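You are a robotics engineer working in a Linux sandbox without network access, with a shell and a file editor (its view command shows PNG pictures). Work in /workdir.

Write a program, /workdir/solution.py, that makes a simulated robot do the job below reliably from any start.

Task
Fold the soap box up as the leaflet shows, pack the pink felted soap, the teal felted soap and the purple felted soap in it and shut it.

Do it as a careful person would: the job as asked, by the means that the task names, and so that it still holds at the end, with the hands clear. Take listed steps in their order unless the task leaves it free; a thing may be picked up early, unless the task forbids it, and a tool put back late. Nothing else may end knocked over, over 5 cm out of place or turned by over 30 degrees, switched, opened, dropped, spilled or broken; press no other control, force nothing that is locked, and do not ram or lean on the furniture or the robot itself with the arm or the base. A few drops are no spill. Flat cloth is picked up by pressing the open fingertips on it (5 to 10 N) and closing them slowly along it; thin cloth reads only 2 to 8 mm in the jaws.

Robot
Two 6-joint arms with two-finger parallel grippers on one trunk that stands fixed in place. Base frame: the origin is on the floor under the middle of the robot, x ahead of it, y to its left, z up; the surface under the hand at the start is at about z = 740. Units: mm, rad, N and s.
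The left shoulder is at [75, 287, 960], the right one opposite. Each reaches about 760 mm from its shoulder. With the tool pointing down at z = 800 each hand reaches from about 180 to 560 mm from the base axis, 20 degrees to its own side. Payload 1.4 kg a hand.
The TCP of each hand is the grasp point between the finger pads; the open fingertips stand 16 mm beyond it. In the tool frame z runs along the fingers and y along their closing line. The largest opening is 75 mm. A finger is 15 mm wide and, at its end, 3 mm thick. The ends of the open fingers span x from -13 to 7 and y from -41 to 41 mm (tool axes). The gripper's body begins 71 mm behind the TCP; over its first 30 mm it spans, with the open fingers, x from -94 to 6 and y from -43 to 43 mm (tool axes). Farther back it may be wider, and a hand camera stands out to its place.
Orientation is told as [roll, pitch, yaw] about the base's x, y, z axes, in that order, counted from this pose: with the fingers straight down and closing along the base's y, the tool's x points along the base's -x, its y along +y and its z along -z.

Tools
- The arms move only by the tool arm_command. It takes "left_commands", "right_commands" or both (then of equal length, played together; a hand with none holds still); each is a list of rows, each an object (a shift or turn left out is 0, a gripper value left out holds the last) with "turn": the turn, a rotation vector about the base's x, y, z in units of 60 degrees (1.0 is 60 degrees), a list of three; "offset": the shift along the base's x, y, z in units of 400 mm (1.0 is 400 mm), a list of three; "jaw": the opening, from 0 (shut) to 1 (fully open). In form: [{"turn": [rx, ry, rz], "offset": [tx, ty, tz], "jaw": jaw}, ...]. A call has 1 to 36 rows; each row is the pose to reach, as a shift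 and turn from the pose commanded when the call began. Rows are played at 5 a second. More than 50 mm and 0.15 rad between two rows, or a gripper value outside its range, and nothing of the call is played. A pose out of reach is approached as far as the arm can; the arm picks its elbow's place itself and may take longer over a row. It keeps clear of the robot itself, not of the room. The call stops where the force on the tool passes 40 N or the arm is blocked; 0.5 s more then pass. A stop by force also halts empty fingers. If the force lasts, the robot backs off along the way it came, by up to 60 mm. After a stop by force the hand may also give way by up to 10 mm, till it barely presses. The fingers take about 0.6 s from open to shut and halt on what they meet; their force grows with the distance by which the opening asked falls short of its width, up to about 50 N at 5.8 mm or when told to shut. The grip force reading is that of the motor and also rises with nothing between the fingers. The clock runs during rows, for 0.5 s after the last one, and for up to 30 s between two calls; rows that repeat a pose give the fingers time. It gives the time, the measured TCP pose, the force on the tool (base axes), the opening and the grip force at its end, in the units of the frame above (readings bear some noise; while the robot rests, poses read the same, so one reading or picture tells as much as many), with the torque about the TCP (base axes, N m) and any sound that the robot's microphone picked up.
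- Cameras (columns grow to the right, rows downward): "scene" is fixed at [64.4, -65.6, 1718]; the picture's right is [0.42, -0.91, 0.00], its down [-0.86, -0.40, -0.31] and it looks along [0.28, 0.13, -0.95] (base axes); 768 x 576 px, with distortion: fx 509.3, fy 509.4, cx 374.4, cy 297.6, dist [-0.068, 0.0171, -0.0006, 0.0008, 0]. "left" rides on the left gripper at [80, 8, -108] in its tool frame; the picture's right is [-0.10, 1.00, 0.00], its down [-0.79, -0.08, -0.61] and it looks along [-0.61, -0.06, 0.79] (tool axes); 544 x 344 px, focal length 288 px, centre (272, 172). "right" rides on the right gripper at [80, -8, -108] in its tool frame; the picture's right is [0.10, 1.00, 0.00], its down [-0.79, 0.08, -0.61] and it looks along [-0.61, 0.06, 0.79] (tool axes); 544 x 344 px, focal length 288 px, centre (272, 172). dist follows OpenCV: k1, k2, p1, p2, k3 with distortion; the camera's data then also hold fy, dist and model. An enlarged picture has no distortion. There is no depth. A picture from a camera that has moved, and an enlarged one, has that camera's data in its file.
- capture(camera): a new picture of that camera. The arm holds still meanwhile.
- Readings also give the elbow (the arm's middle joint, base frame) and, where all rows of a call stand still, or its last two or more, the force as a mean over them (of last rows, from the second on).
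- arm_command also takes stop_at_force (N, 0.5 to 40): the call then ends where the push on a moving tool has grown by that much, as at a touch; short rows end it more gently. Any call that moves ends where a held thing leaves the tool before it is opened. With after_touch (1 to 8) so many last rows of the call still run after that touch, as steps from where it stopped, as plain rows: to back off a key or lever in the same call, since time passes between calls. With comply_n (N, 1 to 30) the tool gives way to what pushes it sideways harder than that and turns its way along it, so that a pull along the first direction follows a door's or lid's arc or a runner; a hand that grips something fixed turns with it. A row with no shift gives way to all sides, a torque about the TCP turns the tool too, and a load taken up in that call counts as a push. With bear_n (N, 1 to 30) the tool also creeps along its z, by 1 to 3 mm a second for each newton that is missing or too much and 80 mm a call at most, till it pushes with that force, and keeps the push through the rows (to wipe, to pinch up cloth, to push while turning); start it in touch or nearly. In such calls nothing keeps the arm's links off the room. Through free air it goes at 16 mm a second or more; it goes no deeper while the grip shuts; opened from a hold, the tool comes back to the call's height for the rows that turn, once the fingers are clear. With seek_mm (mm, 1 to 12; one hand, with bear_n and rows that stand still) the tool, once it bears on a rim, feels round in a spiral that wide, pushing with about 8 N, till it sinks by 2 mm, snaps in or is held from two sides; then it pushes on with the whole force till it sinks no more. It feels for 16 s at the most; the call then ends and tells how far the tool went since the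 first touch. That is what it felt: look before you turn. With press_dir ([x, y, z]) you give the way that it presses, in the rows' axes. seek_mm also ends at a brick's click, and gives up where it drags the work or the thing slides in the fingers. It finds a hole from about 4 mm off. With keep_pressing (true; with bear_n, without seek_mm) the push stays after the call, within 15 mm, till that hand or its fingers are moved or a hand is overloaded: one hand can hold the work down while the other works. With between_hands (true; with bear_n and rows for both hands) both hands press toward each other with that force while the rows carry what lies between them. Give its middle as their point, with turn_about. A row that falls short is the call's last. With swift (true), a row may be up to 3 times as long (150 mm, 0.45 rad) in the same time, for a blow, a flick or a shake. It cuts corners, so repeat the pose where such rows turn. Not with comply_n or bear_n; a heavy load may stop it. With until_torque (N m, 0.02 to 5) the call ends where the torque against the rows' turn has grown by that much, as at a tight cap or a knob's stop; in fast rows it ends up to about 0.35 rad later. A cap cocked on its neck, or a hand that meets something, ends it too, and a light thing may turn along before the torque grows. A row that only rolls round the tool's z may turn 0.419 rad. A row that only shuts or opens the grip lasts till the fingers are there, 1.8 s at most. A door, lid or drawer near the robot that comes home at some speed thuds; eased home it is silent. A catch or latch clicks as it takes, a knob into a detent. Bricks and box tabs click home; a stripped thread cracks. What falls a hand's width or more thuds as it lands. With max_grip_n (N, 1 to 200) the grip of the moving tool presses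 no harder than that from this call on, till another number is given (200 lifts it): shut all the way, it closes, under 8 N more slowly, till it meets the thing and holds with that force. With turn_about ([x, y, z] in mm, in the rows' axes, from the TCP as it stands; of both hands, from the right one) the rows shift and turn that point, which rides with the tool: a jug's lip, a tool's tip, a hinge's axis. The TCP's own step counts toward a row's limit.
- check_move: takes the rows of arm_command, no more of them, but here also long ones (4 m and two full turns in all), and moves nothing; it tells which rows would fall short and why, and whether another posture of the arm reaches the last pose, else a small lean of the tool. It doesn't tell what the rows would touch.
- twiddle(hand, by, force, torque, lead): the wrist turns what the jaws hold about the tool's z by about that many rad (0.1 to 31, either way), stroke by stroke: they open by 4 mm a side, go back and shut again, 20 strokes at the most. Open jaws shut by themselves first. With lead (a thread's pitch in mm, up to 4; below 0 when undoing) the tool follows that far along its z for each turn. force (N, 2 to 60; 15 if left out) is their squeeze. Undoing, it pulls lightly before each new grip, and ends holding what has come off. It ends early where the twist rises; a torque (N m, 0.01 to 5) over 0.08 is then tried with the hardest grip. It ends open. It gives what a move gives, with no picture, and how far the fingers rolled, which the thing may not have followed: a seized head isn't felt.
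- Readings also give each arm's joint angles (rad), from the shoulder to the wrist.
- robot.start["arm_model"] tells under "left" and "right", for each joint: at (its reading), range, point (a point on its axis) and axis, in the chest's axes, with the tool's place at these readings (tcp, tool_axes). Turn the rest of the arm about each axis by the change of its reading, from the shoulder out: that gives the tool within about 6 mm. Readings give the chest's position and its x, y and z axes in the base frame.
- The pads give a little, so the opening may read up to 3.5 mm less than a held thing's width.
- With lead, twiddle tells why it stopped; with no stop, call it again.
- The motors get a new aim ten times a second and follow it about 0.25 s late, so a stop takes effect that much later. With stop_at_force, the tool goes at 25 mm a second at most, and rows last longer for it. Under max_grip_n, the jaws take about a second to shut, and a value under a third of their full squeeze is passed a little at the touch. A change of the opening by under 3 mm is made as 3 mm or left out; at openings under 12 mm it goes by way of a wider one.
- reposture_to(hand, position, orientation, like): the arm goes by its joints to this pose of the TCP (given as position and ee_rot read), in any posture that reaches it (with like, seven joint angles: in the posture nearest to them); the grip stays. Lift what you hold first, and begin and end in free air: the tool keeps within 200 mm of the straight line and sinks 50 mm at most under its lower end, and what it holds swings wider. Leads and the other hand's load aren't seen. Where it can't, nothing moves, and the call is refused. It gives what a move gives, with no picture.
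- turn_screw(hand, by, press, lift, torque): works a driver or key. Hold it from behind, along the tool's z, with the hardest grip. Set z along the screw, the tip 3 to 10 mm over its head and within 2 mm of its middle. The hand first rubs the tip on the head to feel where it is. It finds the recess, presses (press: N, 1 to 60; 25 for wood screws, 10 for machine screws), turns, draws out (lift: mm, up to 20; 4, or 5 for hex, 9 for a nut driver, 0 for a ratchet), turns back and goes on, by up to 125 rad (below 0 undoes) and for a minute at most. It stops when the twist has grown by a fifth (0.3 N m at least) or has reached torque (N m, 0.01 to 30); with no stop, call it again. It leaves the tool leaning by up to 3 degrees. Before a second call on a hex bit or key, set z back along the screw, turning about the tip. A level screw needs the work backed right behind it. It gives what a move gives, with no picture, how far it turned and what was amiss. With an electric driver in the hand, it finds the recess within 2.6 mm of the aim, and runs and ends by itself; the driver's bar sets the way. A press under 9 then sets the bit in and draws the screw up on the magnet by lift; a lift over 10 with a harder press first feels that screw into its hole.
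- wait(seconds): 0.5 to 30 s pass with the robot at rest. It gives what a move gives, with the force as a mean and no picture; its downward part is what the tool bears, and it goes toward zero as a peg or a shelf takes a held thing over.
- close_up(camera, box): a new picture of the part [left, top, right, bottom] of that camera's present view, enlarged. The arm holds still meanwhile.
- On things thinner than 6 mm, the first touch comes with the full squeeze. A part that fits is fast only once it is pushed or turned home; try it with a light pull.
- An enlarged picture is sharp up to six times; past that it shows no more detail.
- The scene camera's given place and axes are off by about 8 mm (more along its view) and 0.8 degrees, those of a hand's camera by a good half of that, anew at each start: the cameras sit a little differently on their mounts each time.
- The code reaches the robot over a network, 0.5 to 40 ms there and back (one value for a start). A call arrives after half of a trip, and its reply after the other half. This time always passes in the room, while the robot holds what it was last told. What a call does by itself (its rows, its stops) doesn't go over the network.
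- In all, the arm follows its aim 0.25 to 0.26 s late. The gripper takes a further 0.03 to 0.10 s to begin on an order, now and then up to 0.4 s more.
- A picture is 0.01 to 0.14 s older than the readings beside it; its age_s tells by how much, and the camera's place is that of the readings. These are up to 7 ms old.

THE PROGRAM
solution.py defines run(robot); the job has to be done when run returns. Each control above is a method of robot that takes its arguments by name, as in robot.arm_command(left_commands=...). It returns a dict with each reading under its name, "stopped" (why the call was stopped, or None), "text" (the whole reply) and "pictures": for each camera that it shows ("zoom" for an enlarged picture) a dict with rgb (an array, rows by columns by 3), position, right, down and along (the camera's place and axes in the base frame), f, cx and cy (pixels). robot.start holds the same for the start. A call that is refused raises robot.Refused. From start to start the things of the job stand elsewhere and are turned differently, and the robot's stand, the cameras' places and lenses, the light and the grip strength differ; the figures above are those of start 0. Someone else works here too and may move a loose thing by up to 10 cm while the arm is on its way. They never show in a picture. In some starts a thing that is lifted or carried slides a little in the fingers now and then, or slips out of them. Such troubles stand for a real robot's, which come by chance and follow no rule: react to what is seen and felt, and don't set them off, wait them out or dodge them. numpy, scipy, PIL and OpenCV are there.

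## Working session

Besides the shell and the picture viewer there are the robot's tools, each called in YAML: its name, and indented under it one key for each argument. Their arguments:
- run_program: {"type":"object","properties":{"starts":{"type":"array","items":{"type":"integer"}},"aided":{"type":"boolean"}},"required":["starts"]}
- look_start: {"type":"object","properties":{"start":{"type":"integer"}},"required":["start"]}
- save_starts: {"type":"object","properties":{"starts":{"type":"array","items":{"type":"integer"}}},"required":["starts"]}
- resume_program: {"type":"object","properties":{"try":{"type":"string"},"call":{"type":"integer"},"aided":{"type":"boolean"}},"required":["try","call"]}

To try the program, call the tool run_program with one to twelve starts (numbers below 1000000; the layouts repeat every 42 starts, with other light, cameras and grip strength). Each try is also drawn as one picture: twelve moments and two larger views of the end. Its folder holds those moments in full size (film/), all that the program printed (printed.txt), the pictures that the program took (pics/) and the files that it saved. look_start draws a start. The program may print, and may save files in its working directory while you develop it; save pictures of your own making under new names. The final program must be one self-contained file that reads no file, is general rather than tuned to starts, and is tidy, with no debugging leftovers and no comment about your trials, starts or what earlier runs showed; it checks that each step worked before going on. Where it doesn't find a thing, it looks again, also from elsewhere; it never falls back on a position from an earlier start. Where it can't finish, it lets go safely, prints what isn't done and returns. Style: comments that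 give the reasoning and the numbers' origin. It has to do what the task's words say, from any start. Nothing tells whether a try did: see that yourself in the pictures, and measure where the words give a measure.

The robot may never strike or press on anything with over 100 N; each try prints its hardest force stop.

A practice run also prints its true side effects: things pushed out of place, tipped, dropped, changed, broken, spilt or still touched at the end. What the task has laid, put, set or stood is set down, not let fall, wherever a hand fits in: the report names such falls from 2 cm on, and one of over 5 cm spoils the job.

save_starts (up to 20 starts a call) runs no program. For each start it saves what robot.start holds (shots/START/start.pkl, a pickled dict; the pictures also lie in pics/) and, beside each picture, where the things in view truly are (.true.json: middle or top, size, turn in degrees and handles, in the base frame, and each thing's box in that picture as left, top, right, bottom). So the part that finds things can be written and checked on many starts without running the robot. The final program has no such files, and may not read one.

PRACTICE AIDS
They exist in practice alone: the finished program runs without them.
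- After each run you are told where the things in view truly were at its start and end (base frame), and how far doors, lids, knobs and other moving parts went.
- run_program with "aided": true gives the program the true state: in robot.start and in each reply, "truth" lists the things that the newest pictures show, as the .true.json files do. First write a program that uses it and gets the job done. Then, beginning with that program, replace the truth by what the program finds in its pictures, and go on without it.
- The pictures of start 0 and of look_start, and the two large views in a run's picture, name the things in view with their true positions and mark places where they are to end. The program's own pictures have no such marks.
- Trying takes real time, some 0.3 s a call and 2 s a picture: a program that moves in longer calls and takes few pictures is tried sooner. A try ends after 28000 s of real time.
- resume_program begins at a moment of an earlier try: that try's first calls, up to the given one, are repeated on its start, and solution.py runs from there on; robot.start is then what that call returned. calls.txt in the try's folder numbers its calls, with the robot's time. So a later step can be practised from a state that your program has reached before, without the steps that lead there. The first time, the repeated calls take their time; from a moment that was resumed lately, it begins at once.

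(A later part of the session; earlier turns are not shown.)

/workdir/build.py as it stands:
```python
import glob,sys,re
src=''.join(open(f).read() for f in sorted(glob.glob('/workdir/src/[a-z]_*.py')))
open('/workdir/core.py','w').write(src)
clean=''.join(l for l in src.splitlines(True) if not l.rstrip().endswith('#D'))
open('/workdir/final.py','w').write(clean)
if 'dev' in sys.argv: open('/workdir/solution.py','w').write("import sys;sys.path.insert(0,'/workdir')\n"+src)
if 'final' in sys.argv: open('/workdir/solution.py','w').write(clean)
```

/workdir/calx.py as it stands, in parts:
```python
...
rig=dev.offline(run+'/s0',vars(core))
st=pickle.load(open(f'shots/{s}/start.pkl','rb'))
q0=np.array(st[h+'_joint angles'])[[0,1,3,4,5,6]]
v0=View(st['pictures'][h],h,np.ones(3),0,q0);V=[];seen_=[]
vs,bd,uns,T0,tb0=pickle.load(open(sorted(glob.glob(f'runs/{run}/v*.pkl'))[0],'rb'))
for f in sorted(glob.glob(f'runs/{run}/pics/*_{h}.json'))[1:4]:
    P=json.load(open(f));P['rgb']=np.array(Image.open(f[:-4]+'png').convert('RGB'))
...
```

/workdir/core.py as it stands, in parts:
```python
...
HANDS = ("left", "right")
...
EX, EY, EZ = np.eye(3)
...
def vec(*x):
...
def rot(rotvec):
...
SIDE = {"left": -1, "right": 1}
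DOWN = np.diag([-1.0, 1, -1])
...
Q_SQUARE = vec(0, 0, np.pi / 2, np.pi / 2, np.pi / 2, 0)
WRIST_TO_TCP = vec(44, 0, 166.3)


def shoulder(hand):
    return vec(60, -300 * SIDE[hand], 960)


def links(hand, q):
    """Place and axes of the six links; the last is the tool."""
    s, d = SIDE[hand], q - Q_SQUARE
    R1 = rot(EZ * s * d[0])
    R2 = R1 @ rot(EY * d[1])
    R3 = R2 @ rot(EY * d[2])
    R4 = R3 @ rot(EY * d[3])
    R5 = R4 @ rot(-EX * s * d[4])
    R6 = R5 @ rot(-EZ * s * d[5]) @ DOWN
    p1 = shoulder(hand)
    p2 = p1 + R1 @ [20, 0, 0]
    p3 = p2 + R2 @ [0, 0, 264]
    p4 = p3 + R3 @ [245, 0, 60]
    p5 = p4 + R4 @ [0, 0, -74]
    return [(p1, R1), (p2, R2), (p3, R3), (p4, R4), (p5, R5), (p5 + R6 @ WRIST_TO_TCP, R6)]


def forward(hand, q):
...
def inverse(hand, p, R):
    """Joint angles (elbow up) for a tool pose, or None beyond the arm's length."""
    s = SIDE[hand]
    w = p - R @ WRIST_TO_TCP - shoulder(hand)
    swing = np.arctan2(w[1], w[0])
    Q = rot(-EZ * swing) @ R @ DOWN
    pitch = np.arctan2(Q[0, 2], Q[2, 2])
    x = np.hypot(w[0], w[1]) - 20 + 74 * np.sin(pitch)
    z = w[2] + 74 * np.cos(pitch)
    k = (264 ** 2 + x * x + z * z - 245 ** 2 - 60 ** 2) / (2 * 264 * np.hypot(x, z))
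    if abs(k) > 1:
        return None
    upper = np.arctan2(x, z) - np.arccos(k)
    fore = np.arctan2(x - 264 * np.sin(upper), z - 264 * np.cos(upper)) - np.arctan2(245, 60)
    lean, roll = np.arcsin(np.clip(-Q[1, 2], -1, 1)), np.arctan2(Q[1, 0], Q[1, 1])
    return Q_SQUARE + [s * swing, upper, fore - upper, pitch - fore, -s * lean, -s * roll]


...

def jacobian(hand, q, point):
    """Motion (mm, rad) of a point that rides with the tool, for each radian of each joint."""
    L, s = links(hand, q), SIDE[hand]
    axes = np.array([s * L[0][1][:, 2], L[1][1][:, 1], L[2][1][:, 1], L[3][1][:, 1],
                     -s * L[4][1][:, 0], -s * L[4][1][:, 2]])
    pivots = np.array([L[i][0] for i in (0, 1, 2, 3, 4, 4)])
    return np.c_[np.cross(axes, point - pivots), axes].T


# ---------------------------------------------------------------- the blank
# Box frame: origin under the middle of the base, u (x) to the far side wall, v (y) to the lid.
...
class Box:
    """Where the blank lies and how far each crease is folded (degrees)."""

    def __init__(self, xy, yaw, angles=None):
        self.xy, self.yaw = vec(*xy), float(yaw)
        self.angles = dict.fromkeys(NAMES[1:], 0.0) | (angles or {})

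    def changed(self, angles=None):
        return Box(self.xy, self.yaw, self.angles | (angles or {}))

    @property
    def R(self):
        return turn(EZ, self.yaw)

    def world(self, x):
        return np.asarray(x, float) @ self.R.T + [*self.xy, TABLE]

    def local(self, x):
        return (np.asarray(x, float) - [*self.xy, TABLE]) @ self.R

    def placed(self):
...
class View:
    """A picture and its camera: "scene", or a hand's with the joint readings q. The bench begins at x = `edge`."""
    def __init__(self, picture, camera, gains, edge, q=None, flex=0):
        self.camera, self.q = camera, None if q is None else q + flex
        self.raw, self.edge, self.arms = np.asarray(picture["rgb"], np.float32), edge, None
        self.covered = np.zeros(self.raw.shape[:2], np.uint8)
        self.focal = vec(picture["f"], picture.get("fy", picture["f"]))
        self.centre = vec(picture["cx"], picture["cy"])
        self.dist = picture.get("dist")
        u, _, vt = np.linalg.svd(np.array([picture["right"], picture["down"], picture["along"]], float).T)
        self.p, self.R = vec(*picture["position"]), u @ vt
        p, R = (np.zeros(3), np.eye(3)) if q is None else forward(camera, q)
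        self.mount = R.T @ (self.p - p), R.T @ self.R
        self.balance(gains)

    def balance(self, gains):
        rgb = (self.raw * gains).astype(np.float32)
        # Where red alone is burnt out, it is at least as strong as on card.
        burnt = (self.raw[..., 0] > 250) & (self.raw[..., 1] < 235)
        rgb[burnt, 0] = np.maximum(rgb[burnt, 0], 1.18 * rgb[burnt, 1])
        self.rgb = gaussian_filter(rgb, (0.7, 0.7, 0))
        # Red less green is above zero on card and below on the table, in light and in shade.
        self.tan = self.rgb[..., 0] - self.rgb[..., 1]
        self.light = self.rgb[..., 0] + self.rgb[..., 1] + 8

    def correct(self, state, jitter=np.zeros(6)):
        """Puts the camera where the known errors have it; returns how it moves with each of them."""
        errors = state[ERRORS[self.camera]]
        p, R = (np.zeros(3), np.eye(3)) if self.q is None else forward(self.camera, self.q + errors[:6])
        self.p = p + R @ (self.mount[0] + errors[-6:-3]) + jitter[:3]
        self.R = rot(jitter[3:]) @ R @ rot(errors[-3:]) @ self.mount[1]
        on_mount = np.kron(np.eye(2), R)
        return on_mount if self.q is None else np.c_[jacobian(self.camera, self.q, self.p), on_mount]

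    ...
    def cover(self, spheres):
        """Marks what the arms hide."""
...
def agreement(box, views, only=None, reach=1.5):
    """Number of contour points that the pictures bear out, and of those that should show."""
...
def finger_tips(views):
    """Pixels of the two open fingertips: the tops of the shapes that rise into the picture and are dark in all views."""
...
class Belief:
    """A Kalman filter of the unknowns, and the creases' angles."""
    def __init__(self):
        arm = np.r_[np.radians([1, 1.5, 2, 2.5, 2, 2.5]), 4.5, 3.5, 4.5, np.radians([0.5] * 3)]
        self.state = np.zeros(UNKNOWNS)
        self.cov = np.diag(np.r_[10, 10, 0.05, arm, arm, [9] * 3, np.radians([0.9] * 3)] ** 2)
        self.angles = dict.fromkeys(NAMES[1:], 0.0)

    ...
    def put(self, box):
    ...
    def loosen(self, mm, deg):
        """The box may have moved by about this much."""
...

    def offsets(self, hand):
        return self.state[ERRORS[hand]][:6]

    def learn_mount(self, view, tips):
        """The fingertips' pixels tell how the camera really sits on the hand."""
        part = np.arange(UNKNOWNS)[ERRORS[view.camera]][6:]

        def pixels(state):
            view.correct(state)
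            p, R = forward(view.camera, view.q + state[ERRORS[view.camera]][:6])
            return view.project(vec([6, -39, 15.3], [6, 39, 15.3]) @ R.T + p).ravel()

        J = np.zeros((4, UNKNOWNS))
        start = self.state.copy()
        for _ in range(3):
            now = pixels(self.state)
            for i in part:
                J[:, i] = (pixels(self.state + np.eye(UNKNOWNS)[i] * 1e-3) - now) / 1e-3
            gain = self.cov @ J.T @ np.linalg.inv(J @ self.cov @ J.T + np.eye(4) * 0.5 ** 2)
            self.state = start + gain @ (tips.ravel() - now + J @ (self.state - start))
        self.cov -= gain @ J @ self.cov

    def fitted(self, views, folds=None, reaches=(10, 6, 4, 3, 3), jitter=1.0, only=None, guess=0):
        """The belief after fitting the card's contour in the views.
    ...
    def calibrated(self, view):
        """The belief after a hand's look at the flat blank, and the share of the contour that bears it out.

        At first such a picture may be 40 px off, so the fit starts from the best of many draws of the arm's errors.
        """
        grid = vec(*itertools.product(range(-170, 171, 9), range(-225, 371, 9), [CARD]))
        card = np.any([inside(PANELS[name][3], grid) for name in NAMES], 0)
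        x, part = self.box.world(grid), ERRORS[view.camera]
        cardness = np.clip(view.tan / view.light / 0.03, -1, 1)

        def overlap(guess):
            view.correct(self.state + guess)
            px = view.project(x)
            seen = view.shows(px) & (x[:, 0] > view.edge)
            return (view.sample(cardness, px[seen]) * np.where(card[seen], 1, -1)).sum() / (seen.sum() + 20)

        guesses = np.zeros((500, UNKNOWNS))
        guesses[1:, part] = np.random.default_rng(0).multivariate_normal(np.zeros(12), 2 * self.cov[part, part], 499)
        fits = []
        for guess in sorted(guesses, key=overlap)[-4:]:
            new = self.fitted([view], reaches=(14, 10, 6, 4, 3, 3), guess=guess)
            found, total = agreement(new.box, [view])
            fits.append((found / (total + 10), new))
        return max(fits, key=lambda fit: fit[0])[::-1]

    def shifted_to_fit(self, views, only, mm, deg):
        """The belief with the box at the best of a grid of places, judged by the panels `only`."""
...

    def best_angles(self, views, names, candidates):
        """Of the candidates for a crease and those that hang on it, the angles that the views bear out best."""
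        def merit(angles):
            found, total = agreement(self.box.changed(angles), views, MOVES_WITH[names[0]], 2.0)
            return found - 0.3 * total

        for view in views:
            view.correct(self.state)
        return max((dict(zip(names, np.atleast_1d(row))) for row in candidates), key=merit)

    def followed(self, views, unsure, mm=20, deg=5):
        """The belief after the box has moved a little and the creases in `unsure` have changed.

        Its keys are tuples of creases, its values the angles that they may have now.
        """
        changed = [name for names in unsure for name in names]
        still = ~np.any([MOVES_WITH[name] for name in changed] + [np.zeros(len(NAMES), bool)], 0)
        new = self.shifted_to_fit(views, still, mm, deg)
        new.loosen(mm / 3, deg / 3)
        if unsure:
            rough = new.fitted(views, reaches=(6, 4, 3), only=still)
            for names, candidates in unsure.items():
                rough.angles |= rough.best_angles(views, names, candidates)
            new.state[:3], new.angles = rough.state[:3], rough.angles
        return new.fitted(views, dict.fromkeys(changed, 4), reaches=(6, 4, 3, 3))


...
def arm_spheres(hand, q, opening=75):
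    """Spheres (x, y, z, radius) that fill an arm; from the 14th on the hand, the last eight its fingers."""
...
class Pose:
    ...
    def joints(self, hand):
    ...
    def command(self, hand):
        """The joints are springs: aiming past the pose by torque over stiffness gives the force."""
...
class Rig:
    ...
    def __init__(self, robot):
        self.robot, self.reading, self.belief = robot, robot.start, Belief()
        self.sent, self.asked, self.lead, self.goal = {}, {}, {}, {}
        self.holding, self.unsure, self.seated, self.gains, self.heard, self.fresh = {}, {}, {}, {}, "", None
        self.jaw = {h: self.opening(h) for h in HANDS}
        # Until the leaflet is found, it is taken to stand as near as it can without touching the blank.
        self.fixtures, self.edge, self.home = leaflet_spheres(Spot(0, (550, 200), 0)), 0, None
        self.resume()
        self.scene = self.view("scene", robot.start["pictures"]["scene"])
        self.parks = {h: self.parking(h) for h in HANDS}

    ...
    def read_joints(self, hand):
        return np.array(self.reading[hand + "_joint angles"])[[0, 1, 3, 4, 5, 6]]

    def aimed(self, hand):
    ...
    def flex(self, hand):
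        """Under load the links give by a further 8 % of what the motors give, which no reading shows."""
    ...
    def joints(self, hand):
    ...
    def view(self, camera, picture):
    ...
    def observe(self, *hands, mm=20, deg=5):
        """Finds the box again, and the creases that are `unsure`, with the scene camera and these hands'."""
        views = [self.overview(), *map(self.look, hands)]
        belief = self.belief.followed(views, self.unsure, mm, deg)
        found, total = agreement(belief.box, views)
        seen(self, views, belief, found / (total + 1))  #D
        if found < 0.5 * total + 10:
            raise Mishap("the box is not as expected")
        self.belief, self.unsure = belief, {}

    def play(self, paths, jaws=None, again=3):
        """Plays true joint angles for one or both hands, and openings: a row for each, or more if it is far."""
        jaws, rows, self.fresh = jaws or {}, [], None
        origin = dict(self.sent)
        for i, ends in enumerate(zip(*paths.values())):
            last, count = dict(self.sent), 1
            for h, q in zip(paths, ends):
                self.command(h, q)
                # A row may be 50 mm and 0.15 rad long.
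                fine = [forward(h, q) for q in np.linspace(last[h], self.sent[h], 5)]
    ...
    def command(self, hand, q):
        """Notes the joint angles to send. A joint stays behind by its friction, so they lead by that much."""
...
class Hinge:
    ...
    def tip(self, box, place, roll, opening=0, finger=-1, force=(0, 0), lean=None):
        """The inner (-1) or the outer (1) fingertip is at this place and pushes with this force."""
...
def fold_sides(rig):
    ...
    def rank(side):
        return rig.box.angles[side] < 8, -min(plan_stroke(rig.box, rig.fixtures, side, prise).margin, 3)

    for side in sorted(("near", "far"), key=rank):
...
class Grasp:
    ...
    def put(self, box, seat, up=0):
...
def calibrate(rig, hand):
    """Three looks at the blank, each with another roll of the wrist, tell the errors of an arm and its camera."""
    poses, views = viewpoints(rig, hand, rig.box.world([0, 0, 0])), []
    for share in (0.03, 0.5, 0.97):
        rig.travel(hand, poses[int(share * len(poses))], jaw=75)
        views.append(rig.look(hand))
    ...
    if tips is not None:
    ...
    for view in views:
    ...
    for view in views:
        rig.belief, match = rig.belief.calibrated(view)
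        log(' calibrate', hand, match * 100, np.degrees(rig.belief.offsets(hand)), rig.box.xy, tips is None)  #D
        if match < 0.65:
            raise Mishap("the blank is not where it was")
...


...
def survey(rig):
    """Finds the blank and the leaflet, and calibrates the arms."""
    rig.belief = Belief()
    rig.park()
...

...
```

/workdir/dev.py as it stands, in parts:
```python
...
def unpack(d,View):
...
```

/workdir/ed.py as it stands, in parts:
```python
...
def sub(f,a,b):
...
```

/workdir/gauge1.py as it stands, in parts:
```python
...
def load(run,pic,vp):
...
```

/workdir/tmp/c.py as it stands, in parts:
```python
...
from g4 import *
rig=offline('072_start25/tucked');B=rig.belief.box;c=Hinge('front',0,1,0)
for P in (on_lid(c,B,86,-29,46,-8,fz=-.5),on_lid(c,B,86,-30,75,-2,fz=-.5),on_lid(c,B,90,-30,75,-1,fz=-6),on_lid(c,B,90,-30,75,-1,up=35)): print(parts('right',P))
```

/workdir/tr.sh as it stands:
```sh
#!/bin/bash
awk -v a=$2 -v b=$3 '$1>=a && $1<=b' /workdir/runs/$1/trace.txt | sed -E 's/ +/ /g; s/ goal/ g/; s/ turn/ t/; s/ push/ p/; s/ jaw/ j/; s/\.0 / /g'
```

```bash
cd /workdir && grep -n "offsets\|ERRORS\|UNKNOWNS\|forward(\|aimed(\|\.asked\|links(" src/*.py | grep -v "^src/b_see.py:\(2[0-9][0-9]\|3[0-9][0-9]\)" | cut -c1-170; sed -n 1,14p src/b_see.py; sed -n '/^def visible_edges/,/^class Belief/p' src/b_see.py
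```

```text
src/a_geom.py:87:def links(hand, q):
src/a_geom.py:104:def forward(hand, q):
src/a_geom.py:105:    return links(hand, q)[5]
src/a_geom.py:133:    L, s = links(hand, q), SIDE[hand]
src/b_see.py:27:# The unknowns: the box's x, y and yaw; for each arm six joint offsets and its camera's shift and
src/b_see.py:29:ERRORS = {"left": slice(3, 15), "right": slice(15, 27), "scene": slice(27, 33)}
src/b_see.py:30:UNKNOWNS = 33
src/b_see.py:54:        p, R = (np.zeros(3), np.eye(3)) if q is None else forward(camera, q)
src/b_see.py:70:        errors = state[ERRORS[self.camera]]
src/b_see.py:71:        p, R = (np.zeros(3), np.eye(3)) if self.q is None else forward(self.camera, self.q + errors[:6])
src/b_see.py:152:    offsets = np.arange(-reach - 2, reach + 2.01, 0.5)
src/b_see.py:153:    line = px[:, None] + normal[:, None] * offsets[:, None]
src/b_see.py:159:    return offsets[4:-4], np.nan_to_num(np.where(backed[:, None], on_card, on_table))
src/b_see.py:165:    offsets, strength = edge_strength(view, px, normal, backed, reach)
src/b_see.py:167:    k = (strength * (1 - 0.4 * abs(offsets) / reach))[:, 1:-1].argmax(1) + 1
src/b_see.py:169:    shift = offsets[k] + 0.5 * np.clip((a - c) / (2 * np.minimum(a - 2 * b + c, -1e-6)), -1, 1)
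src/d_move.py:37:    spheres[:, :3] = np.vstack([s[:, :3] @ R.T + p for s, (p, R) in zip(shapes, links(hand, q)[1:])])
src/d_move.py:107:    """The robot, moved in true places: the belief's joint offsets are taken out of every command."""
src/d_move.py:111:        self.sent, self.asked, self.lead, self.goal = {}, {}, {}, {}
src/d_move.py:143:                p, R = forward(h, q)
src/d_move.py:153:            self.sent[h], self.asked[h], self.lead[h] = q, q, np.zeros(6)
src/d_move.py:154:            self.goal[h] = Pose(*forward(h, self.aimed(h)), at=(0, 0, 0))
src/d_move.py:159:    def aimed(self, hand):
src/d_move.py:160:        return self.asked[hand] + self.belief.offsets(hand)
src/d_move.py:164:        return 0.08 * (self.read_joints(hand) - self.asked[hand])
src/d_move.py:167:        return self.read_joints(hand) + self.belief.offsets(hand) + self.flex(hand)
src/d_move.py:170:        p, R = forward(hand, self.joints(hand))
src/d_move.py:177:        return 1000 * np.linalg.solve(J / STIFFNESS @ J.T, J @ (self.aimed(hand) - q))
src/d_move.py:221:                fine = [forward(h, q) for q in np.linspace(last[h], self.sent[h], 5)]
src/d_move.py:229:                p0, R0 = forward(h, rows[first - 1][1][h] if first else origin[h])
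src/d_move.py:231:                    p, R = forward(h, joints[h])
src/d_move.py:259:        self.lead[hand] = lead + np.clip(2 * (q - self.aimed(hand)), np.minimum(-FRICTION - lead, 0),
src/d_move.py:261:        self.sent[hand] = np.clip(q - self.belief.offsets(hand) + self.lead[hand], Q_MIN + 0.01, Q_MAX - 0.01)
src/d_move.py:262:        self.asked[hand] = self.sent[hand] - self.lead[hand]
src/d_move.py:285:            (p0, R0), (p1, R1) = forward(hand, start.command(hand)), forward(hand, pose.command(hand))
src/d_move.py:308:            short = self.aimed(hand) - self.joints(hand)
src/d_move.py:310:            self.play({hand: [self.aimed(hand)]})
src/d_move.py:326:            if abs(self.aimed(hand) - self.parks[hand]).max() > 0.2:
src/d_move.py:340:            p, R = forward(hand, q)
src/d_move.py:380:        self.goal[hand] = target if isinstance(target, Pose) else Pose(*forward(hand, end), at=(0, 0, 0))
src/h_run.py:37:        log(' calibrate', hand, match * 100, np.degrees(rig.belief.offsets(hand)), rig.box.xy, tips is None)  #D


# ---------------------------------------------------------------- seeing the card

def edge_samples(step=3.0):
    """Points along the panels' borders: panel, place, outward normal and, on a crease, its name."""
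    rows = []
    for name in NAMES:
        corners = np.array(PANELS[name][3], float)
        for a, b in zip(corners, np.roll(corners, -1, 0)):
            length = np.linalg.norm(b - a)
            along = (b - a) / length
            normal = vec(along[1], -along[0])
            for s in np.arange(2, length - 1.9, step):
def visible_edges(box, view, only=None):
    """The card's contour in a view: panel, place, pixel, outward normal and whether card lies behind."""
    placed = box.placed()
    eye = view.p
    R = np.array([placed[n][0] for n in NAMES])[EDGE_PANEL]
    t = np.array([placed[n][1] for n in NAMES])[EDGE_PANEL]
    face = R[:, :, 2]
    x = np.einsum("nij,nj->ni", R[:, :, :2], EDGE_AT) + face * CARD / 2 + t
    out = np.einsum("nij,nj->ni", R[:, :, :2], EDGE_OUT)
    # A crease only makes a contour once it is well folded.
    fold = vec(90, *(box.angles[n] for n in NAMES[1:]))[EDGE_CREASE]
    keep = (fold > 40) & (True if only is None else only[EDGE_PANEL])
    panel, x, out, face = EDGE_PANEL[keep], x[keep], out[keep], face[keep]
    # Of the two corners of a cut, the contour is the one that stands out as seen from the camera.
    facing = np.sign(((eye - x) * face).sum(1))
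    open_cut = ((eye - x) * out).sum(1) > 0
    x = x + face * (facing * np.where(open_cut, -0.6, 1) * CARD / 2)[:, None]
    px = view.project(x)
    along = np.cross(face, out)
    tangent = view.project(x + along) - px
    normal = tangent[:, ::-1] * [1, -1] / (np.linalg.norm(tangent, axis=1)[:, None] + 1e-9)
    outward = ((view.project(x + out) - px) * normal).sum(1)
    normal *= np.sign(outward)[:, None]
    # Follow a ray 3.6 mm outside the contour, across any slit: card before it hides it, card behind it backs it.
    aside = np.cross(along, x - eye)
    aside *= (np.sign((aside * out).sum(1)) / np.linalg.norm(aside, axis=1))[:, None]
    ray = x + aside * 3.6 - eye
    reach = np.linalg.norm(ray, axis=1)
    hidden, backed = np.zeros((2, len(x)), bool)
    for i, name in enumerate(NAMES):
        Rn, tn = placed[name]
        e, d = (eye - tn) @ Rn, ray @ Rn
        s = (CARD / 2 - e[2]) / (d[:, 2] + 1e-9)
        hit = e[:2] + d[:, :2] * s[:, None]
        met = inside(PANELS[name][3], hit) & (s > 0) & (panel != i)
        hidden |= met & ((s - 1) * reach < 4)
        backed |= met
    # Before the floor, the card cannot be told by its colour.
    hidden |= ~backed & (eye[0] + ray[:, 0] * (TABLE - eye[2]) / np.minimum(ray[:, 2], -1) < view.edge + 6)
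    h, w = view.tan.shape
    ok = ~hidden & (px > 3).all(1) & (px < [w - 4, h - 4]).all(1) & ((x - eye) @ view.R[:, 2] > 40) & view.shows(px)
    return panel[ok], x[ok], px[ok], normal[ok], backed[ok]


def edge_strength(view, px, normal, backed, reach):
    """How much like the card's contour the picture is, in half pixels along each normal (0 to 1)."""
    offsets = np.arange(-reach - 2, reach + 2.01, 0.5)
    line = px[:, None] + normal[:, None] * offsets[:, None]
    tan, light = view.sample(view.tan, line), view.sample(view.light, line)
    hue = tan / light
    own, other = hue[:, :-8], hue[:, 8:]
    on_table = (tan[:, 2:-6] - tan[:, 6:-2]) / light[:, :-8] / 0.10 * (own > 0.03) * (other < -0.025)
    on_card = abs(np.log(light[:, 2:-6] / light[:, 6:-2])) / 0.25 * (own > 0.04) * (other > 0.04)
    return offsets[4:-4], np.nan_to_num(np.where(backed[:, None], on_card, on_table))


def match_edges(box, view, reach, only=None):
    """Contour points and how far outward (px) the picture has them."""
    panel, x, px, normal, backed = visible_edges(box, view, only)
    offsets, strength = edge_strength(view, px, normal, backed, reach)
    rows = np.arange(len(px))
    k = (strength * (1 - 0.4 * abs(offsets) / reach))[:, 1:-1].argmax(1) + 1
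    a, b, c = strength[rows, k - 1], strength[rows, k], strength[rows, k + 1]
    shift = offsets[k] + 0.5 * np.clip((a - c) / (2 * np.minimum(a - 2 * b + c, -1e-6)), -1, 1)
    ok = b > 0.3
    return panel[ok], x[ok], px[ok], normal[ok], shift[ok], backed[ok]


def agreement(box, views, only=None, reach=1.5):
    """Number of contour points that the pictures bear out, and of those that should show."""
    found = total = 0
    for view in views:
        _, _, px, normal, backed = visible_edges(box, view, only)
        if len(px):
            strength = edge_strength(view, px, normal, backed, reach)[1].max(1)
            found += (np.minimum(strength / 0.6, 1) * np.where(backed, 0.6, 1)).sum()
            total += np.where(backed, 0.6, 1).sum()
    return found, total


def finger_tips(views):
    """Pixels of the two open fingertips: the tops of the shapes that rise into the picture and are dark in all views."""
    light = np.max([view.rgb[..., 1] / np.percentile(view.rgb[100:200, 220:330, 1], 70) for view in views], 0)
    tips = []
    for left, right in ((150, 255), (290, 395)):
        dark = cv2.morphologyEx((light[95:215, left:right] < 0.62).astype(np.uint8), cv2.MORPH_OPEN, np.ones((3, 3)))
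        count, labels = cv2.connectedComponents(dark)
        if not dark[-1].any():
            return None
        rows, columns = np.nonzero(labels == np.bincount(labels[-1], dark[-1], count).argmax())
        column = columns[rows <= rows.min() + 2].mean() + left
        # The end is where the brightness is half way from the finger's to the background's.
        down = np.arange(rows.min() - 4, rows.min() + 4.01, 0.1) + 95
        profile = map_coordinates(light, [down, down * 0 + column], order=1)
        tips.append([column, down[np.argmax(profile < (profile[0] + profile[-1]) / 2)]])
    return np.array(tips) if 140 < np.linalg.norm(np.subtract(*tips)) < 178 else None


class Belief:
```

```bash
cd /workdir && cat > e.py <<'E'
from ed import *
sub('a','''WRIST_TO_TCP = vec(44, 0, 166.3)
''','''WRIST_TO_TCP = vec(44, 0, 166.3)
# An arm's errors are six joint offsets, and the shift and turn of its shoulder. The robot's own readings
# and commands know of none; all else goes by what the cameras have found out so far.
NO_ERRORS = np.zeros(12)
KNOWN_ERRORS = dict.fromkeys(HANDS, NO_ERRORS)
''')
sub('a','''def links(hand, q):
    """Place and axes of the six links; the last is the tool."""
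    s, d = SIDE[hand], q - Q_SQUARE
    R1 = rot(EZ * s * d[0])
''','''def links(hand, q, errors=None):
    """Place and axes of the six links; the last is the tool."""
    errors = KNOWN_ERRORS[hand] if errors is None else errors
    s, d = SIDE[hand], q + errors[:6] - Q_SQUARE
    R1 = rot(errors[9:12]) @ rot(EZ * s * d[0])
''')
sub('a','''    p1 = shoulder(hand)
''','''    p1 = shoulder(hand) + errors[6:9]
''')
sub('a','''def forward(hand, q):
    return links(hand, q)[5]''','''def forward(hand, q, errors=None):
    return links(hand, q, errors)[5]''')
sub('a','''    s = SIDE[hand]
    w = p - R @ WRIST_TO_TCP - shoulder(hand)
    swing = np.arctan2(w[1], w[0])
    Q = rot(-EZ * swing) @ R @ DOWN
''','''    s, errors = SIDE[hand], KNOWN_ERRORS[hand]
    stand = rot(errors[9:]).T
    w = stand @ (p - R @ WRIST_TO_TCP - shoulder(hand) - errors[6:9])
    swing = np.arctan2(w[1], w[0])
    Q = rot(-EZ * swing) @ stand @ R @ DOWN
''')
sub('a',"return Q_SQUARE + [s * swing,","return Q_SQUARE - errors[:6] + [s * swing,")
sub('a','def jacobian(hand, q, point):','def jacobian(hand, q, point, errors=None):')
sub('a','L, s = links(hand, q), SIDE[hand]','L, s = links(hand, q, errors), SIDE[hand]')
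sub('a','''# ---------------------------------------------------------------- the blank''','''def error_effects(hand, q, point, errors):
    """Motion of a point that rides with the tool, for each of the arm's errors."""
    stand = np.eye(6)
    stand[:3, 3:] = np.cross(np.eye(3), point - shoulder(hand)).T
    return np.c_[jacobian(hand, q, point, errors), stand]


# ---------------------------------------------------------------- the blank''')
s=open('src/b_see.py').read()
i=s.index('# The unknowns:');j=s.index('UNKNOWNS = 33')
print(s[i:j])
s=s[:i]+'''# The unknowns: the box's x, y and yaw; each arm's errors, and every camera's shift and turn on its mount.
ERRORS = {"left": slice(3, 21), "right": slice(21, 39), "scene": slice(39, 45)}
UNKNOWNS = 45'''+s[j+len('UNKNOWNS = 33'):]
open('src/b_see.py','w').write(s)
sub('b','else forward(camera, q)','else forward(camera, q, NO_ERRORS)')
sub('b','forward(self.camera, self.q + errors[:6])','forward(self.camera, self.q, errors)')
sub('b','np.c_[jacobian(self.camera, self.q, self.p), on_mount]','np.c_[error_effects(self.camera, self.q, self.p, errors), on_mount]')
sub('b','''        arm = np.r_[np.radians([1, 1.5, 2, 2.5, 2, 2.5]), 4.5, 3.5, 4.5, np.radians([0.5] * 3)]
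        self.state = np.zeros(UNKNOWNS)
        self.cov = np.diag(np.r_[10, 10, 0.05, arm, arm, [9] * 3, np.radians([0.9] * 3)] ** 2)
''','''        arm = np.r_[np.radians([0.8, 1.2, 1.5, 3, 2, 2.5]), 4, 4, 4, np.radians([0.5, 0.8, 0.1]),
                    4.5, 3.5, 4.5, np.radians([0.5] * 3)]
        spread = np.diag(np.r_[10, 10, 0.05, arm, arm, [9] * 3, np.radians([0.9] * 3)])
        # Ahead of its shoulder a hand reads nearly right: the shoulder's shift makes up for the other errors.
        for hand in HANDS:
            q, part = np.radians([0, 30, 90, 60, 90, 0]), spread[ERRORS[hand]]
            part[6:9] = 2 * part[6:9] - error_effects(hand, q, forward(hand, q, NO_ERRORS)[0], NO_ERRORS)[:3] @ part[:12]
        self.state, self.cov = np.zeros(UNKNOWNS), spread @ spread.T
''')
sub('b','''    def offsets(self, hand):
        return self.state[ERRORS[hand]][:6]

''','''    def arm_errors(self, hand):
        return self.state[ERRORS[hand]][:12]

''')
sub('b','[ERRORS[view.camera]][6:]\n','[ERRORS[view.camera]][12:]\n')
sub('b','forward(view.camera, view.q + state[ERRORS[view.camera]][:6])','forward(view.camera, view.q, state[ERRORS[view.camera]])')
sub('b','multivariate_normal(np.zeros(12),','multivariate_normal(np.zeros(18),')
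sub('d','''    """The robot, moved in true places: the belief's joint offsets are taken out of every command."""''','''    """The robot, moved in true places."""''')
sub('d','''        self.robot, self.reading, self.belief = robot, robot.start, Belief()
''','''        self.robot, self.reading = robot, robot.start
        self.believe(Belief())
''')
sub('d','''    @property
    def box(self):
''','''    def believe(self, belief):
        self.belief = belief
        KNOWN_ERRORS.update({hand: belief.arm_errors(hand) for hand in HANDS})

    @property
    def box(self):
''')
sub('d','''                p, R = forward(h, q)
                try:''','''                p, R = forward(h, q, NO_ERRORS)
                try:''')
sub('d','''    def aimed(self, hand):
        return self.asked[hand] + self.belief.offsets(hand)

''','')
sub('d','return self.read_joints(hand) + self.belief.offsets(hand) + self.flex(hand)','return self.read_joints(hand) + self.flex(hand)')
sub('d','fine = [forward(h, q) for','fine = [forward(h, q, NO_ERRORS) for')
sub('d','if first else origin[h])','if first else origin[h], NO_ERRORS)')
sub('d','p, R = forward(h, joints[h])','p, R = forward(h, joints[h], NO_ERRORS)')
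sub('d','np.clip(q - self.belief.offsets(hand) + self.lead[hand],','np.clip(q + self.lead[hand],')
sub('d','''        self.belief, self.unsure = belief, {}
''','''        self.believe(belief)
        self.unsure = {}
''')
sub('d','Plays true joint angles','Plays joint angles')
s=open('src/d_move.py').read()
s=s.replace('self.aimed(hand)','self.asked[hand]').replace('self.aimed(h)','q');open('src/d_move.py','w').write(s)
sub('h','''        rig.belief, match = rig.belief.calibrated(view)
''','''        belief, match = rig.belief.calibrated(view)
        rig.believe(belief)
''')
sub('h','np.degrees(rig.belief.offsets(hand))','np.degrees(rig.belief.arm_errors(hand)[:6]), rig.belief.arm_errors(hand)[6:9]')
sub('h','rig.belief = Belief()','rig.believe(Belief())')
sub('dev.py','''    return rig
def offline''','''    B=rig.belief
    if len(B.state)==33:
        i=np.r_[0:9,15:27,33:45];s=np.zeros(45);s[i]=B.state;c=np.diag(np.r_[[1]*3,np.tile([1]*6+[9]*3+[1e-5]*3+[1]*6,2),[1]*6]*1.);c[np.ix_(i,i)]=B.cov;B.state,B.cov=s,c
        for h in rig.parks: rig.parks[h]=rig.parks[h]-B.arm_errors(h)[:6]
    rig.believe(B)
    return rig
def offline''')
E
python3 e.py; grep -n "aimed\|\.belief =" src/*.py; python3 build.py dev
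cat > replay.py <<'E'
import sys,json,pickle,glob,time
from core import *
import dev,core
from PIL import Image
for run in sys.argv[1:]:
    s=run.split('start')[1]
    rig=dev.offline(run+'/s0',vars(core));st=pickle.load(open(f'shots/{s}/start.pkl','rb'))
    files=sorted(glob.glob(f'runs/{run}/v*.pkl'))
    vs,bd,uns,T,tb=pickle.load(open(files[0],'rb'))
    B=Belief();B.state[:3]=bd['state'][:3];B=B.followed([dev.unpack(x,View) for x in vs],{},30,6);print(run)
    for h in HANDS:
        q0=np.array(st[h+'_joint angles'])[[0,1,3,4,5,6]];v0=View(st['pictures'][h],h,np.ones(3),0,q0);V=[]
        for f in sorted(glob.glob(f'runs/{run}/pics/*_{h}.json'))[1:4]:
            P=json.load(open(f));P['rgb']=np.array(Image.open(f[:-4]+'png').convert('RGB'))
            Rc=np.array([P['right'],P['down'],P['along']]).T;R=Rc@v0.mount[1].T;p=np.array(P['position'])-R@v0.mount[0]
            KNOWN_ERRORS[h]=NO_ERRORS;V.append(View(P,h,rig.gains[h],rig.edge,inverse(h,p,R)))
        B.learn_mount(V[0],finger_tips(V));M=[]
        for v in V: v.correct(B.state);v.cover(arm_spheres(h,v.q))
        for v in V: B,m=B.calibrated(v);M.append(m*100)
        print(' ',h[0],np.array(M).round(),np.degrees(B.arm_errors(h)[:6]),B.arm_errors(h)[6:9],B.box.xy-tb['centre'][:2])
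    out=[];last={}
    for f in files[1:]:
        vs,bd,uns,T2,tb2=pickle.load(open(f,'rb'));vs=[dev.unpack(x,View) for x in vs]
        B.put(Box(B.box.xy+np.subtract(tb2['centre'],tb['centre'])[:2],B.box.yaw+tb2['yaw']-tb['yaw'],B.angles|T2));tb=tb2
        old=B;B=B.followed(vs,{},20,5)
        for v in vs[1:]:
            if v.camera in last and abs(last[v.camera]-v.q).max()<0.15: continue
            last[v.camera]=v.q;a,b=agreement(B.box,[v]);tip=lambda B:B.box.local((lambda p,R:p+R@[0,0,100])(*forward(v.camera,v.q,B.arm_errors(v.camera))))
            out.append('%s%.0f/%.0f'%(v.camera[0],100*a/b,np.linalg.norm(tip(B)-tip(old))))
    print('  ',*out)
    for h in HANDS: print('  ',np.degrees(B.arm_errors(h)[:6]),B.arm_errors(h)[6:9],np.degrees(B.arm_errors(h)[9:]),B.box.xy-tb['centre'][:2])
E
python3 replay.py 089_start12 089_start34 086_start0 > /tmp/o1 & python3 replay.py 089_start19 086_start7; wait; cat /tmp/o1
```

```text
# The unknowns: the box's x, y and yaw; for each arm six joint offsets and its camera's shift and
# turn on the mount; the same shift and turn for the scene camera.
ERRORS = {"left": slice(3, 15), "right": slice(15, 27), "scene": slice(27, 33)}

src/d_move.py:122:        self.belief = belief
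089_start19
  l [41. 86. 78.] [ 0.2 -0.1  1.6  0.1  0.8 -0.7] [ 8.3 -2.   2.7] [-0.9 -0.1]
  r [88. 88. 79.] [ 0.2 -0.2  0.7  0.   0.9 -1.2] [ 1.3  2.5 -3.4] [ 0.9 -0.1]
   l84/1 l94/3 l96/3 l94/3 l98/4 l92/3 l95/2
   [ 0.1  0.8  1.3  0.2  0.9 -0.3] [ 8.3 -2.1  2.4] [-0.1 -1.  -0. ] [1.6 1.5]
   [ 0.2 -0.1  0.7 -0.   0.9 -1.2] [ 0.9  2.6 -3.2] [ 0.  -0.5  0. ] [1.6 1.5]
086_start7
  l [91. 90. 90.] [-0.2  0.1 -0.  -1.4  1.5  0.9] [-5.2 -6.5  1.3] [ 2.4 -2.7]
  r [81. 89. 85.] [-0.1 -0.7 -0.6 -3.1 -0.1 -1.4] [-16.5   1.7  -8.2] [ 0.9 -3. ]
   l92/2 l95/2 l94/2 l80/1 l89/1 l95/1 l95/1 l94/2 l88/1 l95/1 l85/1 r83/2 r79/4 r89/3 l76/1 r98/3 r95/3 l91/2 l92/2 l98/1 l99/1 r97/2
   [ 0.4  0.9  0.2 -1.5  1.4  1.7] [-6.1 -1.4  1.8] [-0.  -0.7 -0. ] [-1.4 -1.9]
   [-0.2  1.1 -0.3 -5.2 -0.2 -2.1] [-21.5   1.    5. ] [ 0.1 -0.4 -0. ] [-1.4 -1.9]
089_start12
  l [87. 88. 94.] [-0.3  0.9 -3.4  9.4  1.6 -1.3] [ 23.1  -7.9 -13.1] [ 9.8 -3.2]
  r [89. 90. 87.] [-0.3  0.3  0.6 -0.8  1.  -0.9] [2.2 2.4 0.7] [ 6.6 -0.7]
   l87/7 l9/4 r96/4 l98/5 l88/7 l98/10
   [ 0.   0.5 -3.1 10.4  1.3 -1.6] [ 25.8  -6.2 -18.5] [ 0.7 -0.5 -0. ] [0.4 5.5]
   [-0.1  0.7  1.1 -0.9  0.9 -0.4] [ 3.3  3.  -1.1] [ 0.4 -1.1 -0. ] [0.4 5.5]
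089_start34
  l [89. 82. 90.] [-0.4  0.5  0.2  2.2 -2.  -0.3] [ 9.1  2.7 -0.5] [-1.8  0.2]
  r [92. 86. 89.] [ 0.4  0.4 -0.3 -5.3  2.3 -2.4] [-25.7   5.6   1.2] [0.  1.2]
   l95/1 l97/1 l90/5 l97/2 l88/1 l96/0
   [-0.7  0.9  0.7  2.  -2.2 -0.5] [11.2  2.2  0.3] [ 0.4 -0.9  0. ] [-0.1  3.5]
   [ 0.5  0.5 -0.3 -5.3  2.3 -2.4] [-26.    5.6   1.3] [-0.5 -0.4  0. ] [-0.1  3.5]
086_start0
  l [89. 83. 79.] [-0.4 -0.4  1.   1.4  0.   2.9] [ 8.4 -1.1 -1.7] [-1.3  0.6]
  r [92. 79. 88.] [ 0.1  0.3  0.4  2.5 -0.5 -0.7] [12.3 -1.2 -3.5] [-1.4  0.9]
   l94/2 l93/1 l97/3 l96/1
   [-0.4 -0.   0.5  1.9 -0.1  2.7] [ 8.  -0.8 -3.6] [ 0.4 -0.8  0. ] [0.3 0.5]
   [ 0.   0.3  0.4  2.5 -0.5 -0.7] [12.6 -1.1 -3.6] [-0.4 -0.6  0. ] [0.3 0.5]
```

```bash
cd /workdir && head -14 runs/089_start19/log.txt | cut -c1-120; python3 mont.py 2>&1 | head -3; python3 - <<'E'
import cv2,numpy as np
a=[cv2.imread(f'/workdir/runs/089_start19/pics/{n}_left.png') for n in ('009','012')]
cv2.imwrite('/workdir/o.png',np.hstack(a))
E
```

```text
STEP 0 finding the blank
 edge 292.0 0.8 [700. 120.] 2
6   seen 411 175 -8   0.98 | (413 176 -7) 
 calibrate left 32.5 [ 0.   0.3  0.2  0.7  0.9 -1.3] [409.9 173.5] False
MISHAP 12 the blank is not where it was
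 edge 292.0 0.8 [700. 120.] 2
18   seen 411 175 -8   0.98 | (413 176 -7) 
 calibrate left 85.4 [ 0.1  0.4  0.3  0.6  0.9 -1.5] [409.6 174.3] False
 calibrate left 84.5 [ 0.4 -0.3  0.9  0.4  0.9 -0.7] [405.5 174.5] False
 calibrate left 77.8 [ 0.4 -0.8  1.5  0.3  1.1 -0.7] [404.7 177. ] False
 calibrate right 88.3 [ 0.8 -0.1  0.6  0.   0.8 -0.6] [406.7 178.3] False
 calibrate right 90.0 [ 0.9 -0.1  0.7 -0.6  1.3 -0.9] [408.3 178.7] False
 calibrate right 80.1 [ 0.8 -0.1  0.8 -0.4  1.2 -1.4] [408.3 177.6] False
 edge 288.0 0.7 [692. 140.] 4
Traceback (most recent call last):
  File "/workdir/mont.py", line 7, in <module>
    for p in sys.argv[1].split(','): f+=sorted(glob.glob(d+'/'+p))
```

View /workdir/o.png

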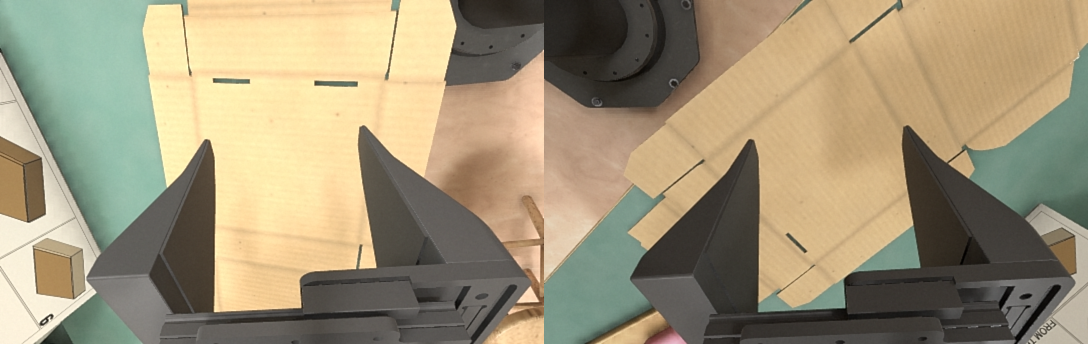

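```bash
cd /workdir && python3 - <<'E'
import cv2,numpy as np
a=cv2.imread('/workdir/runs/089_start19/pics/009_left.png')[...,::-1]
print(a[40,170:400:40],a[100,100],a[200,30],a[150,480])
E
cat > e.py <<'E'
from ed import *
sub('b','''        # Where red alone is burnt out, it is at least as strong as on card.
        burnt = (self.raw[..., 0] > 250) & (self.raw[..., 1] < 235)
''','''        # Where red is burnt out but blue is far from it, red is at least as strong as on card.
        burnt = (self.raw[..., 0] > 250) & (self.raw[..., 2] < 225)
''')
sub('b','np.radians([0.8, 1.2, 1.5, 3, 2, 2.5])','np.radians([0.8, 1.4, 2, 3.5, 2, 2.5])')
sub('b','''        new = self.shifted_to_fit(views, still, mm, deg)
        new.loosen(mm / 3, deg / 3)
''','''        new = self.shifted_to_fit(views, still, mm, deg)
        new.loosen(mm / 3, deg / 3)
        for view in views[1:]:
            new = new.realigned(views[0], view, still)
''')
sub('b','''    def best_angles(self''','''    def realigned(self, scene, view, only):
        """In a new posture a hand may be 20 mm off. If its view then fits badly, the arm's errors are sought anew."""
        def share(belief):
            found, total = agreement(belief.box, [view], only)
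            return (found + 5) / (total + 10)

        usual = share(self.fitted([scene, view], reaches=(6, 4, 3), only=only))
        if usual > 0.6:
            return self
        new, part = self.fitted([scene], reaches=(6, 4, 3), only=only), ERRORS[view.camera]
        new.loosen(2, 0.5)
        new.cov[part, part] += Belief().cov[part, part] / 4
        guess = np.zeros(UNKNOWNS)
        guess[part][6:8] = new.state[:2] - new.shifted_to_fit([view], only, 24, 0.1).state[:2]
        new = new.fitted([scene, view], reaches=(10, 6, 4, 3), only=only, guess=guess)
        return new if share(new) > max(usual + 0.2, 0.6) else self

    def best_angles(self''')
E
python3 e.py;python3 build.py dev; python3 replay.py 089_start12 088_start12 > /tmp/o1 & python3 replay.py 089_start19 086_start7; wait; cat /tmp/o1
```

```text
[[255 244 183]
 [255 232 174]
 [255 237 177]
 [255 239 177]
 [255 226 171]
 [255 237 177]] [154 195 177] [117  95  65] [179 142 111]
089_start19
  l [85. 85. 79.] [ 0.2 -0.4  2.2 -0.3  0.9 -0.7] [ 9.  -2.2  2.8] [-0.7  0.3]
  r [88. 88. 79.] [ 0.2 -0.2  1.  -0.2  0.9 -1.3] [ 1.7  2.8 -2.4] [1.2 0.1]
   l84/1 l94/3 l96/3 l94/3 l98/4 l92/2 l95/2
   [ 0.1  0.8  1.4  0.1  0.9 -0.3] [ 8.6 -2.4  2.5] [-0.1 -1.  -0. ] [1.8 1.2]
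   [ 0.2 -0.2  0.9 -0.2  0.9 -1.2] [ 1.2  2.7 -2.3] [ 0.  -0.5  0. ] [1.8 1.2]
086_start7
  l [91. 90. 90.] [-0.2  0.2  0.1 -1.5  1.5  0.9] [-5.3 -6.5  2.1] [ 2.4 -2.7]
  r [81. 89. 85.] [-0.1 -0.7 -0.6 -3.  -0.1 -1.4] [-16.3   1.8  -8.2] [ 0.9 -3.1]
   l92/2 l95/2 l94/2 l80/1 l89/0 l95/1 l95/1 l94/2 l88/1 l95/1 l85/1 r83/2 r78/4 r89/3 l76/1 r98/3 r95/3 l91/2 l92/2 l98/1 l99/1 r97/2
   [ 0.4  0.9  0.2 -1.5  1.4  1.7] [-6.2 -1.3  1.9] [-0.  -0.7 -0. ] [-1.4 -1.8]
   [-0.2  1.2 -0.3 -5.3 -0.2 -2.1] [-21.6   1.    6. ] [ 0.1 -0.4 -0. ] [-1.4 -1.8]
089_start12
  l [87. 88. 94.] [-0.3  1.2 -4.1 10.   1.6 -1.2] [ 22.1  -7.3 -14.7] [ 9.3 -3.2]
  r [89. 90. 87.] [-0.2  0.3  0.6 -0.9  1.  -0.9] [2.2 2.  0.8] [ 6.2 -0.7]
   l87/7 l89/11 r96/5 l98/7 l88/6 l97/7
   [ 0.2  0.6 -6.4 13.6  0.9 -1.7] [ 17.9  -8.  -30. ] [ 1.1 -0.4  0. ] [-0.8  2.6]
   [-0.4  0.8  1.  -0.8  0.8 -1. ] [ 2.1  3.6 -1.4] [ 0.4 -1.1 -0. ] [-0.8  2.6]
088_start12
  l [87. 89. 94.] [-0.4  1.2 -4.  10.   1.6 -1.3] [ 22.4  -7.8 -14.8] [ 9.6 -3.4]
  r [89. 90. 87.] [-0.2  0.   0.8 -0.7  0.9 -0.9] [ 3.2  2.5 -1.2] [ 6.7 -1.3]
   l89/7 l91/12 l98/2 l98/10 l88/4 l97/5
   [ 0.1  0.3 -4.5 12.   1.1 -1.2] [ 24.9  -3.6 -25.8] [ 0.9 -0.5  0. ] [5.1 7.6]
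   [-0.2  0.   0.7 -0.7  0.9 -1. ] [ 2.8  3.  -1.1] [-0.2 -0.5 -0. ] [5.1 7.6]
```

```bash
cd /workdir && grep -n "TEXT" runs/089_start*/log.txt | cut -c1-220; ./tr.sh 089_start19 120 137 | cut -c1-150
```

```text
runs/089_start19/log.txt:24:  TEXT 134 ['stopped in row 4 (left hand): the force on the tool passed its limit at 40 N (the readings are from after the stop)']
124 prise l g 91.2 0 1.5 off 0.3 -1.5 -1 t -0.3 -0.2 -0.2 F 0 0 -4 p -0 0.2 -3.7 j 66/65.9 0N |6|
125 prise l g 91.2 0 1.5 off 1.8 -1.6 -0.2 t -0.3 -0.5 -0.1 F 0 0 -4 p -0.2 0.2 -3.9 j 58/57.9 0N |7|
126 prise l g 87 0 1.9 off 1.6 -1.9 -1.5 t -0.2 -0.4 -0.2 F -3 -0 -24 p -3 0.2 -23.5 j 58/57.6 0N |24|
127 prise l g 87 0 1.9 off 0.3 -3.1 -0.9 t -0.3 -0.3 -0 F -3 -0 -24 p -2.9 0.4 -23.8 j 0/51.5 10N |25|
128 prise l g 79.6 -0 2.8 off -0.7 -3.5 -0.6 t -1.1 0.4 -0.1 F -3 -0 -24 p -3 0.3 -24 j 0/48.3 8N |23|
131 prise l g 79.6 -0 3.1 off -0.9 -3.6 -1.1 t -1.3 0.1 -0.1 F -3 -0 -24 p -2.8 0.3 -23.9 j 0/45.8 10N |21|
137 back_off l g 104.1 -2.4 12.2 off -0.1 1.1 0.1 t 0 0.1 0.1 F 0 0 0 p 0 -0.2 -0.1 j 0/39.4 3N |1|
```

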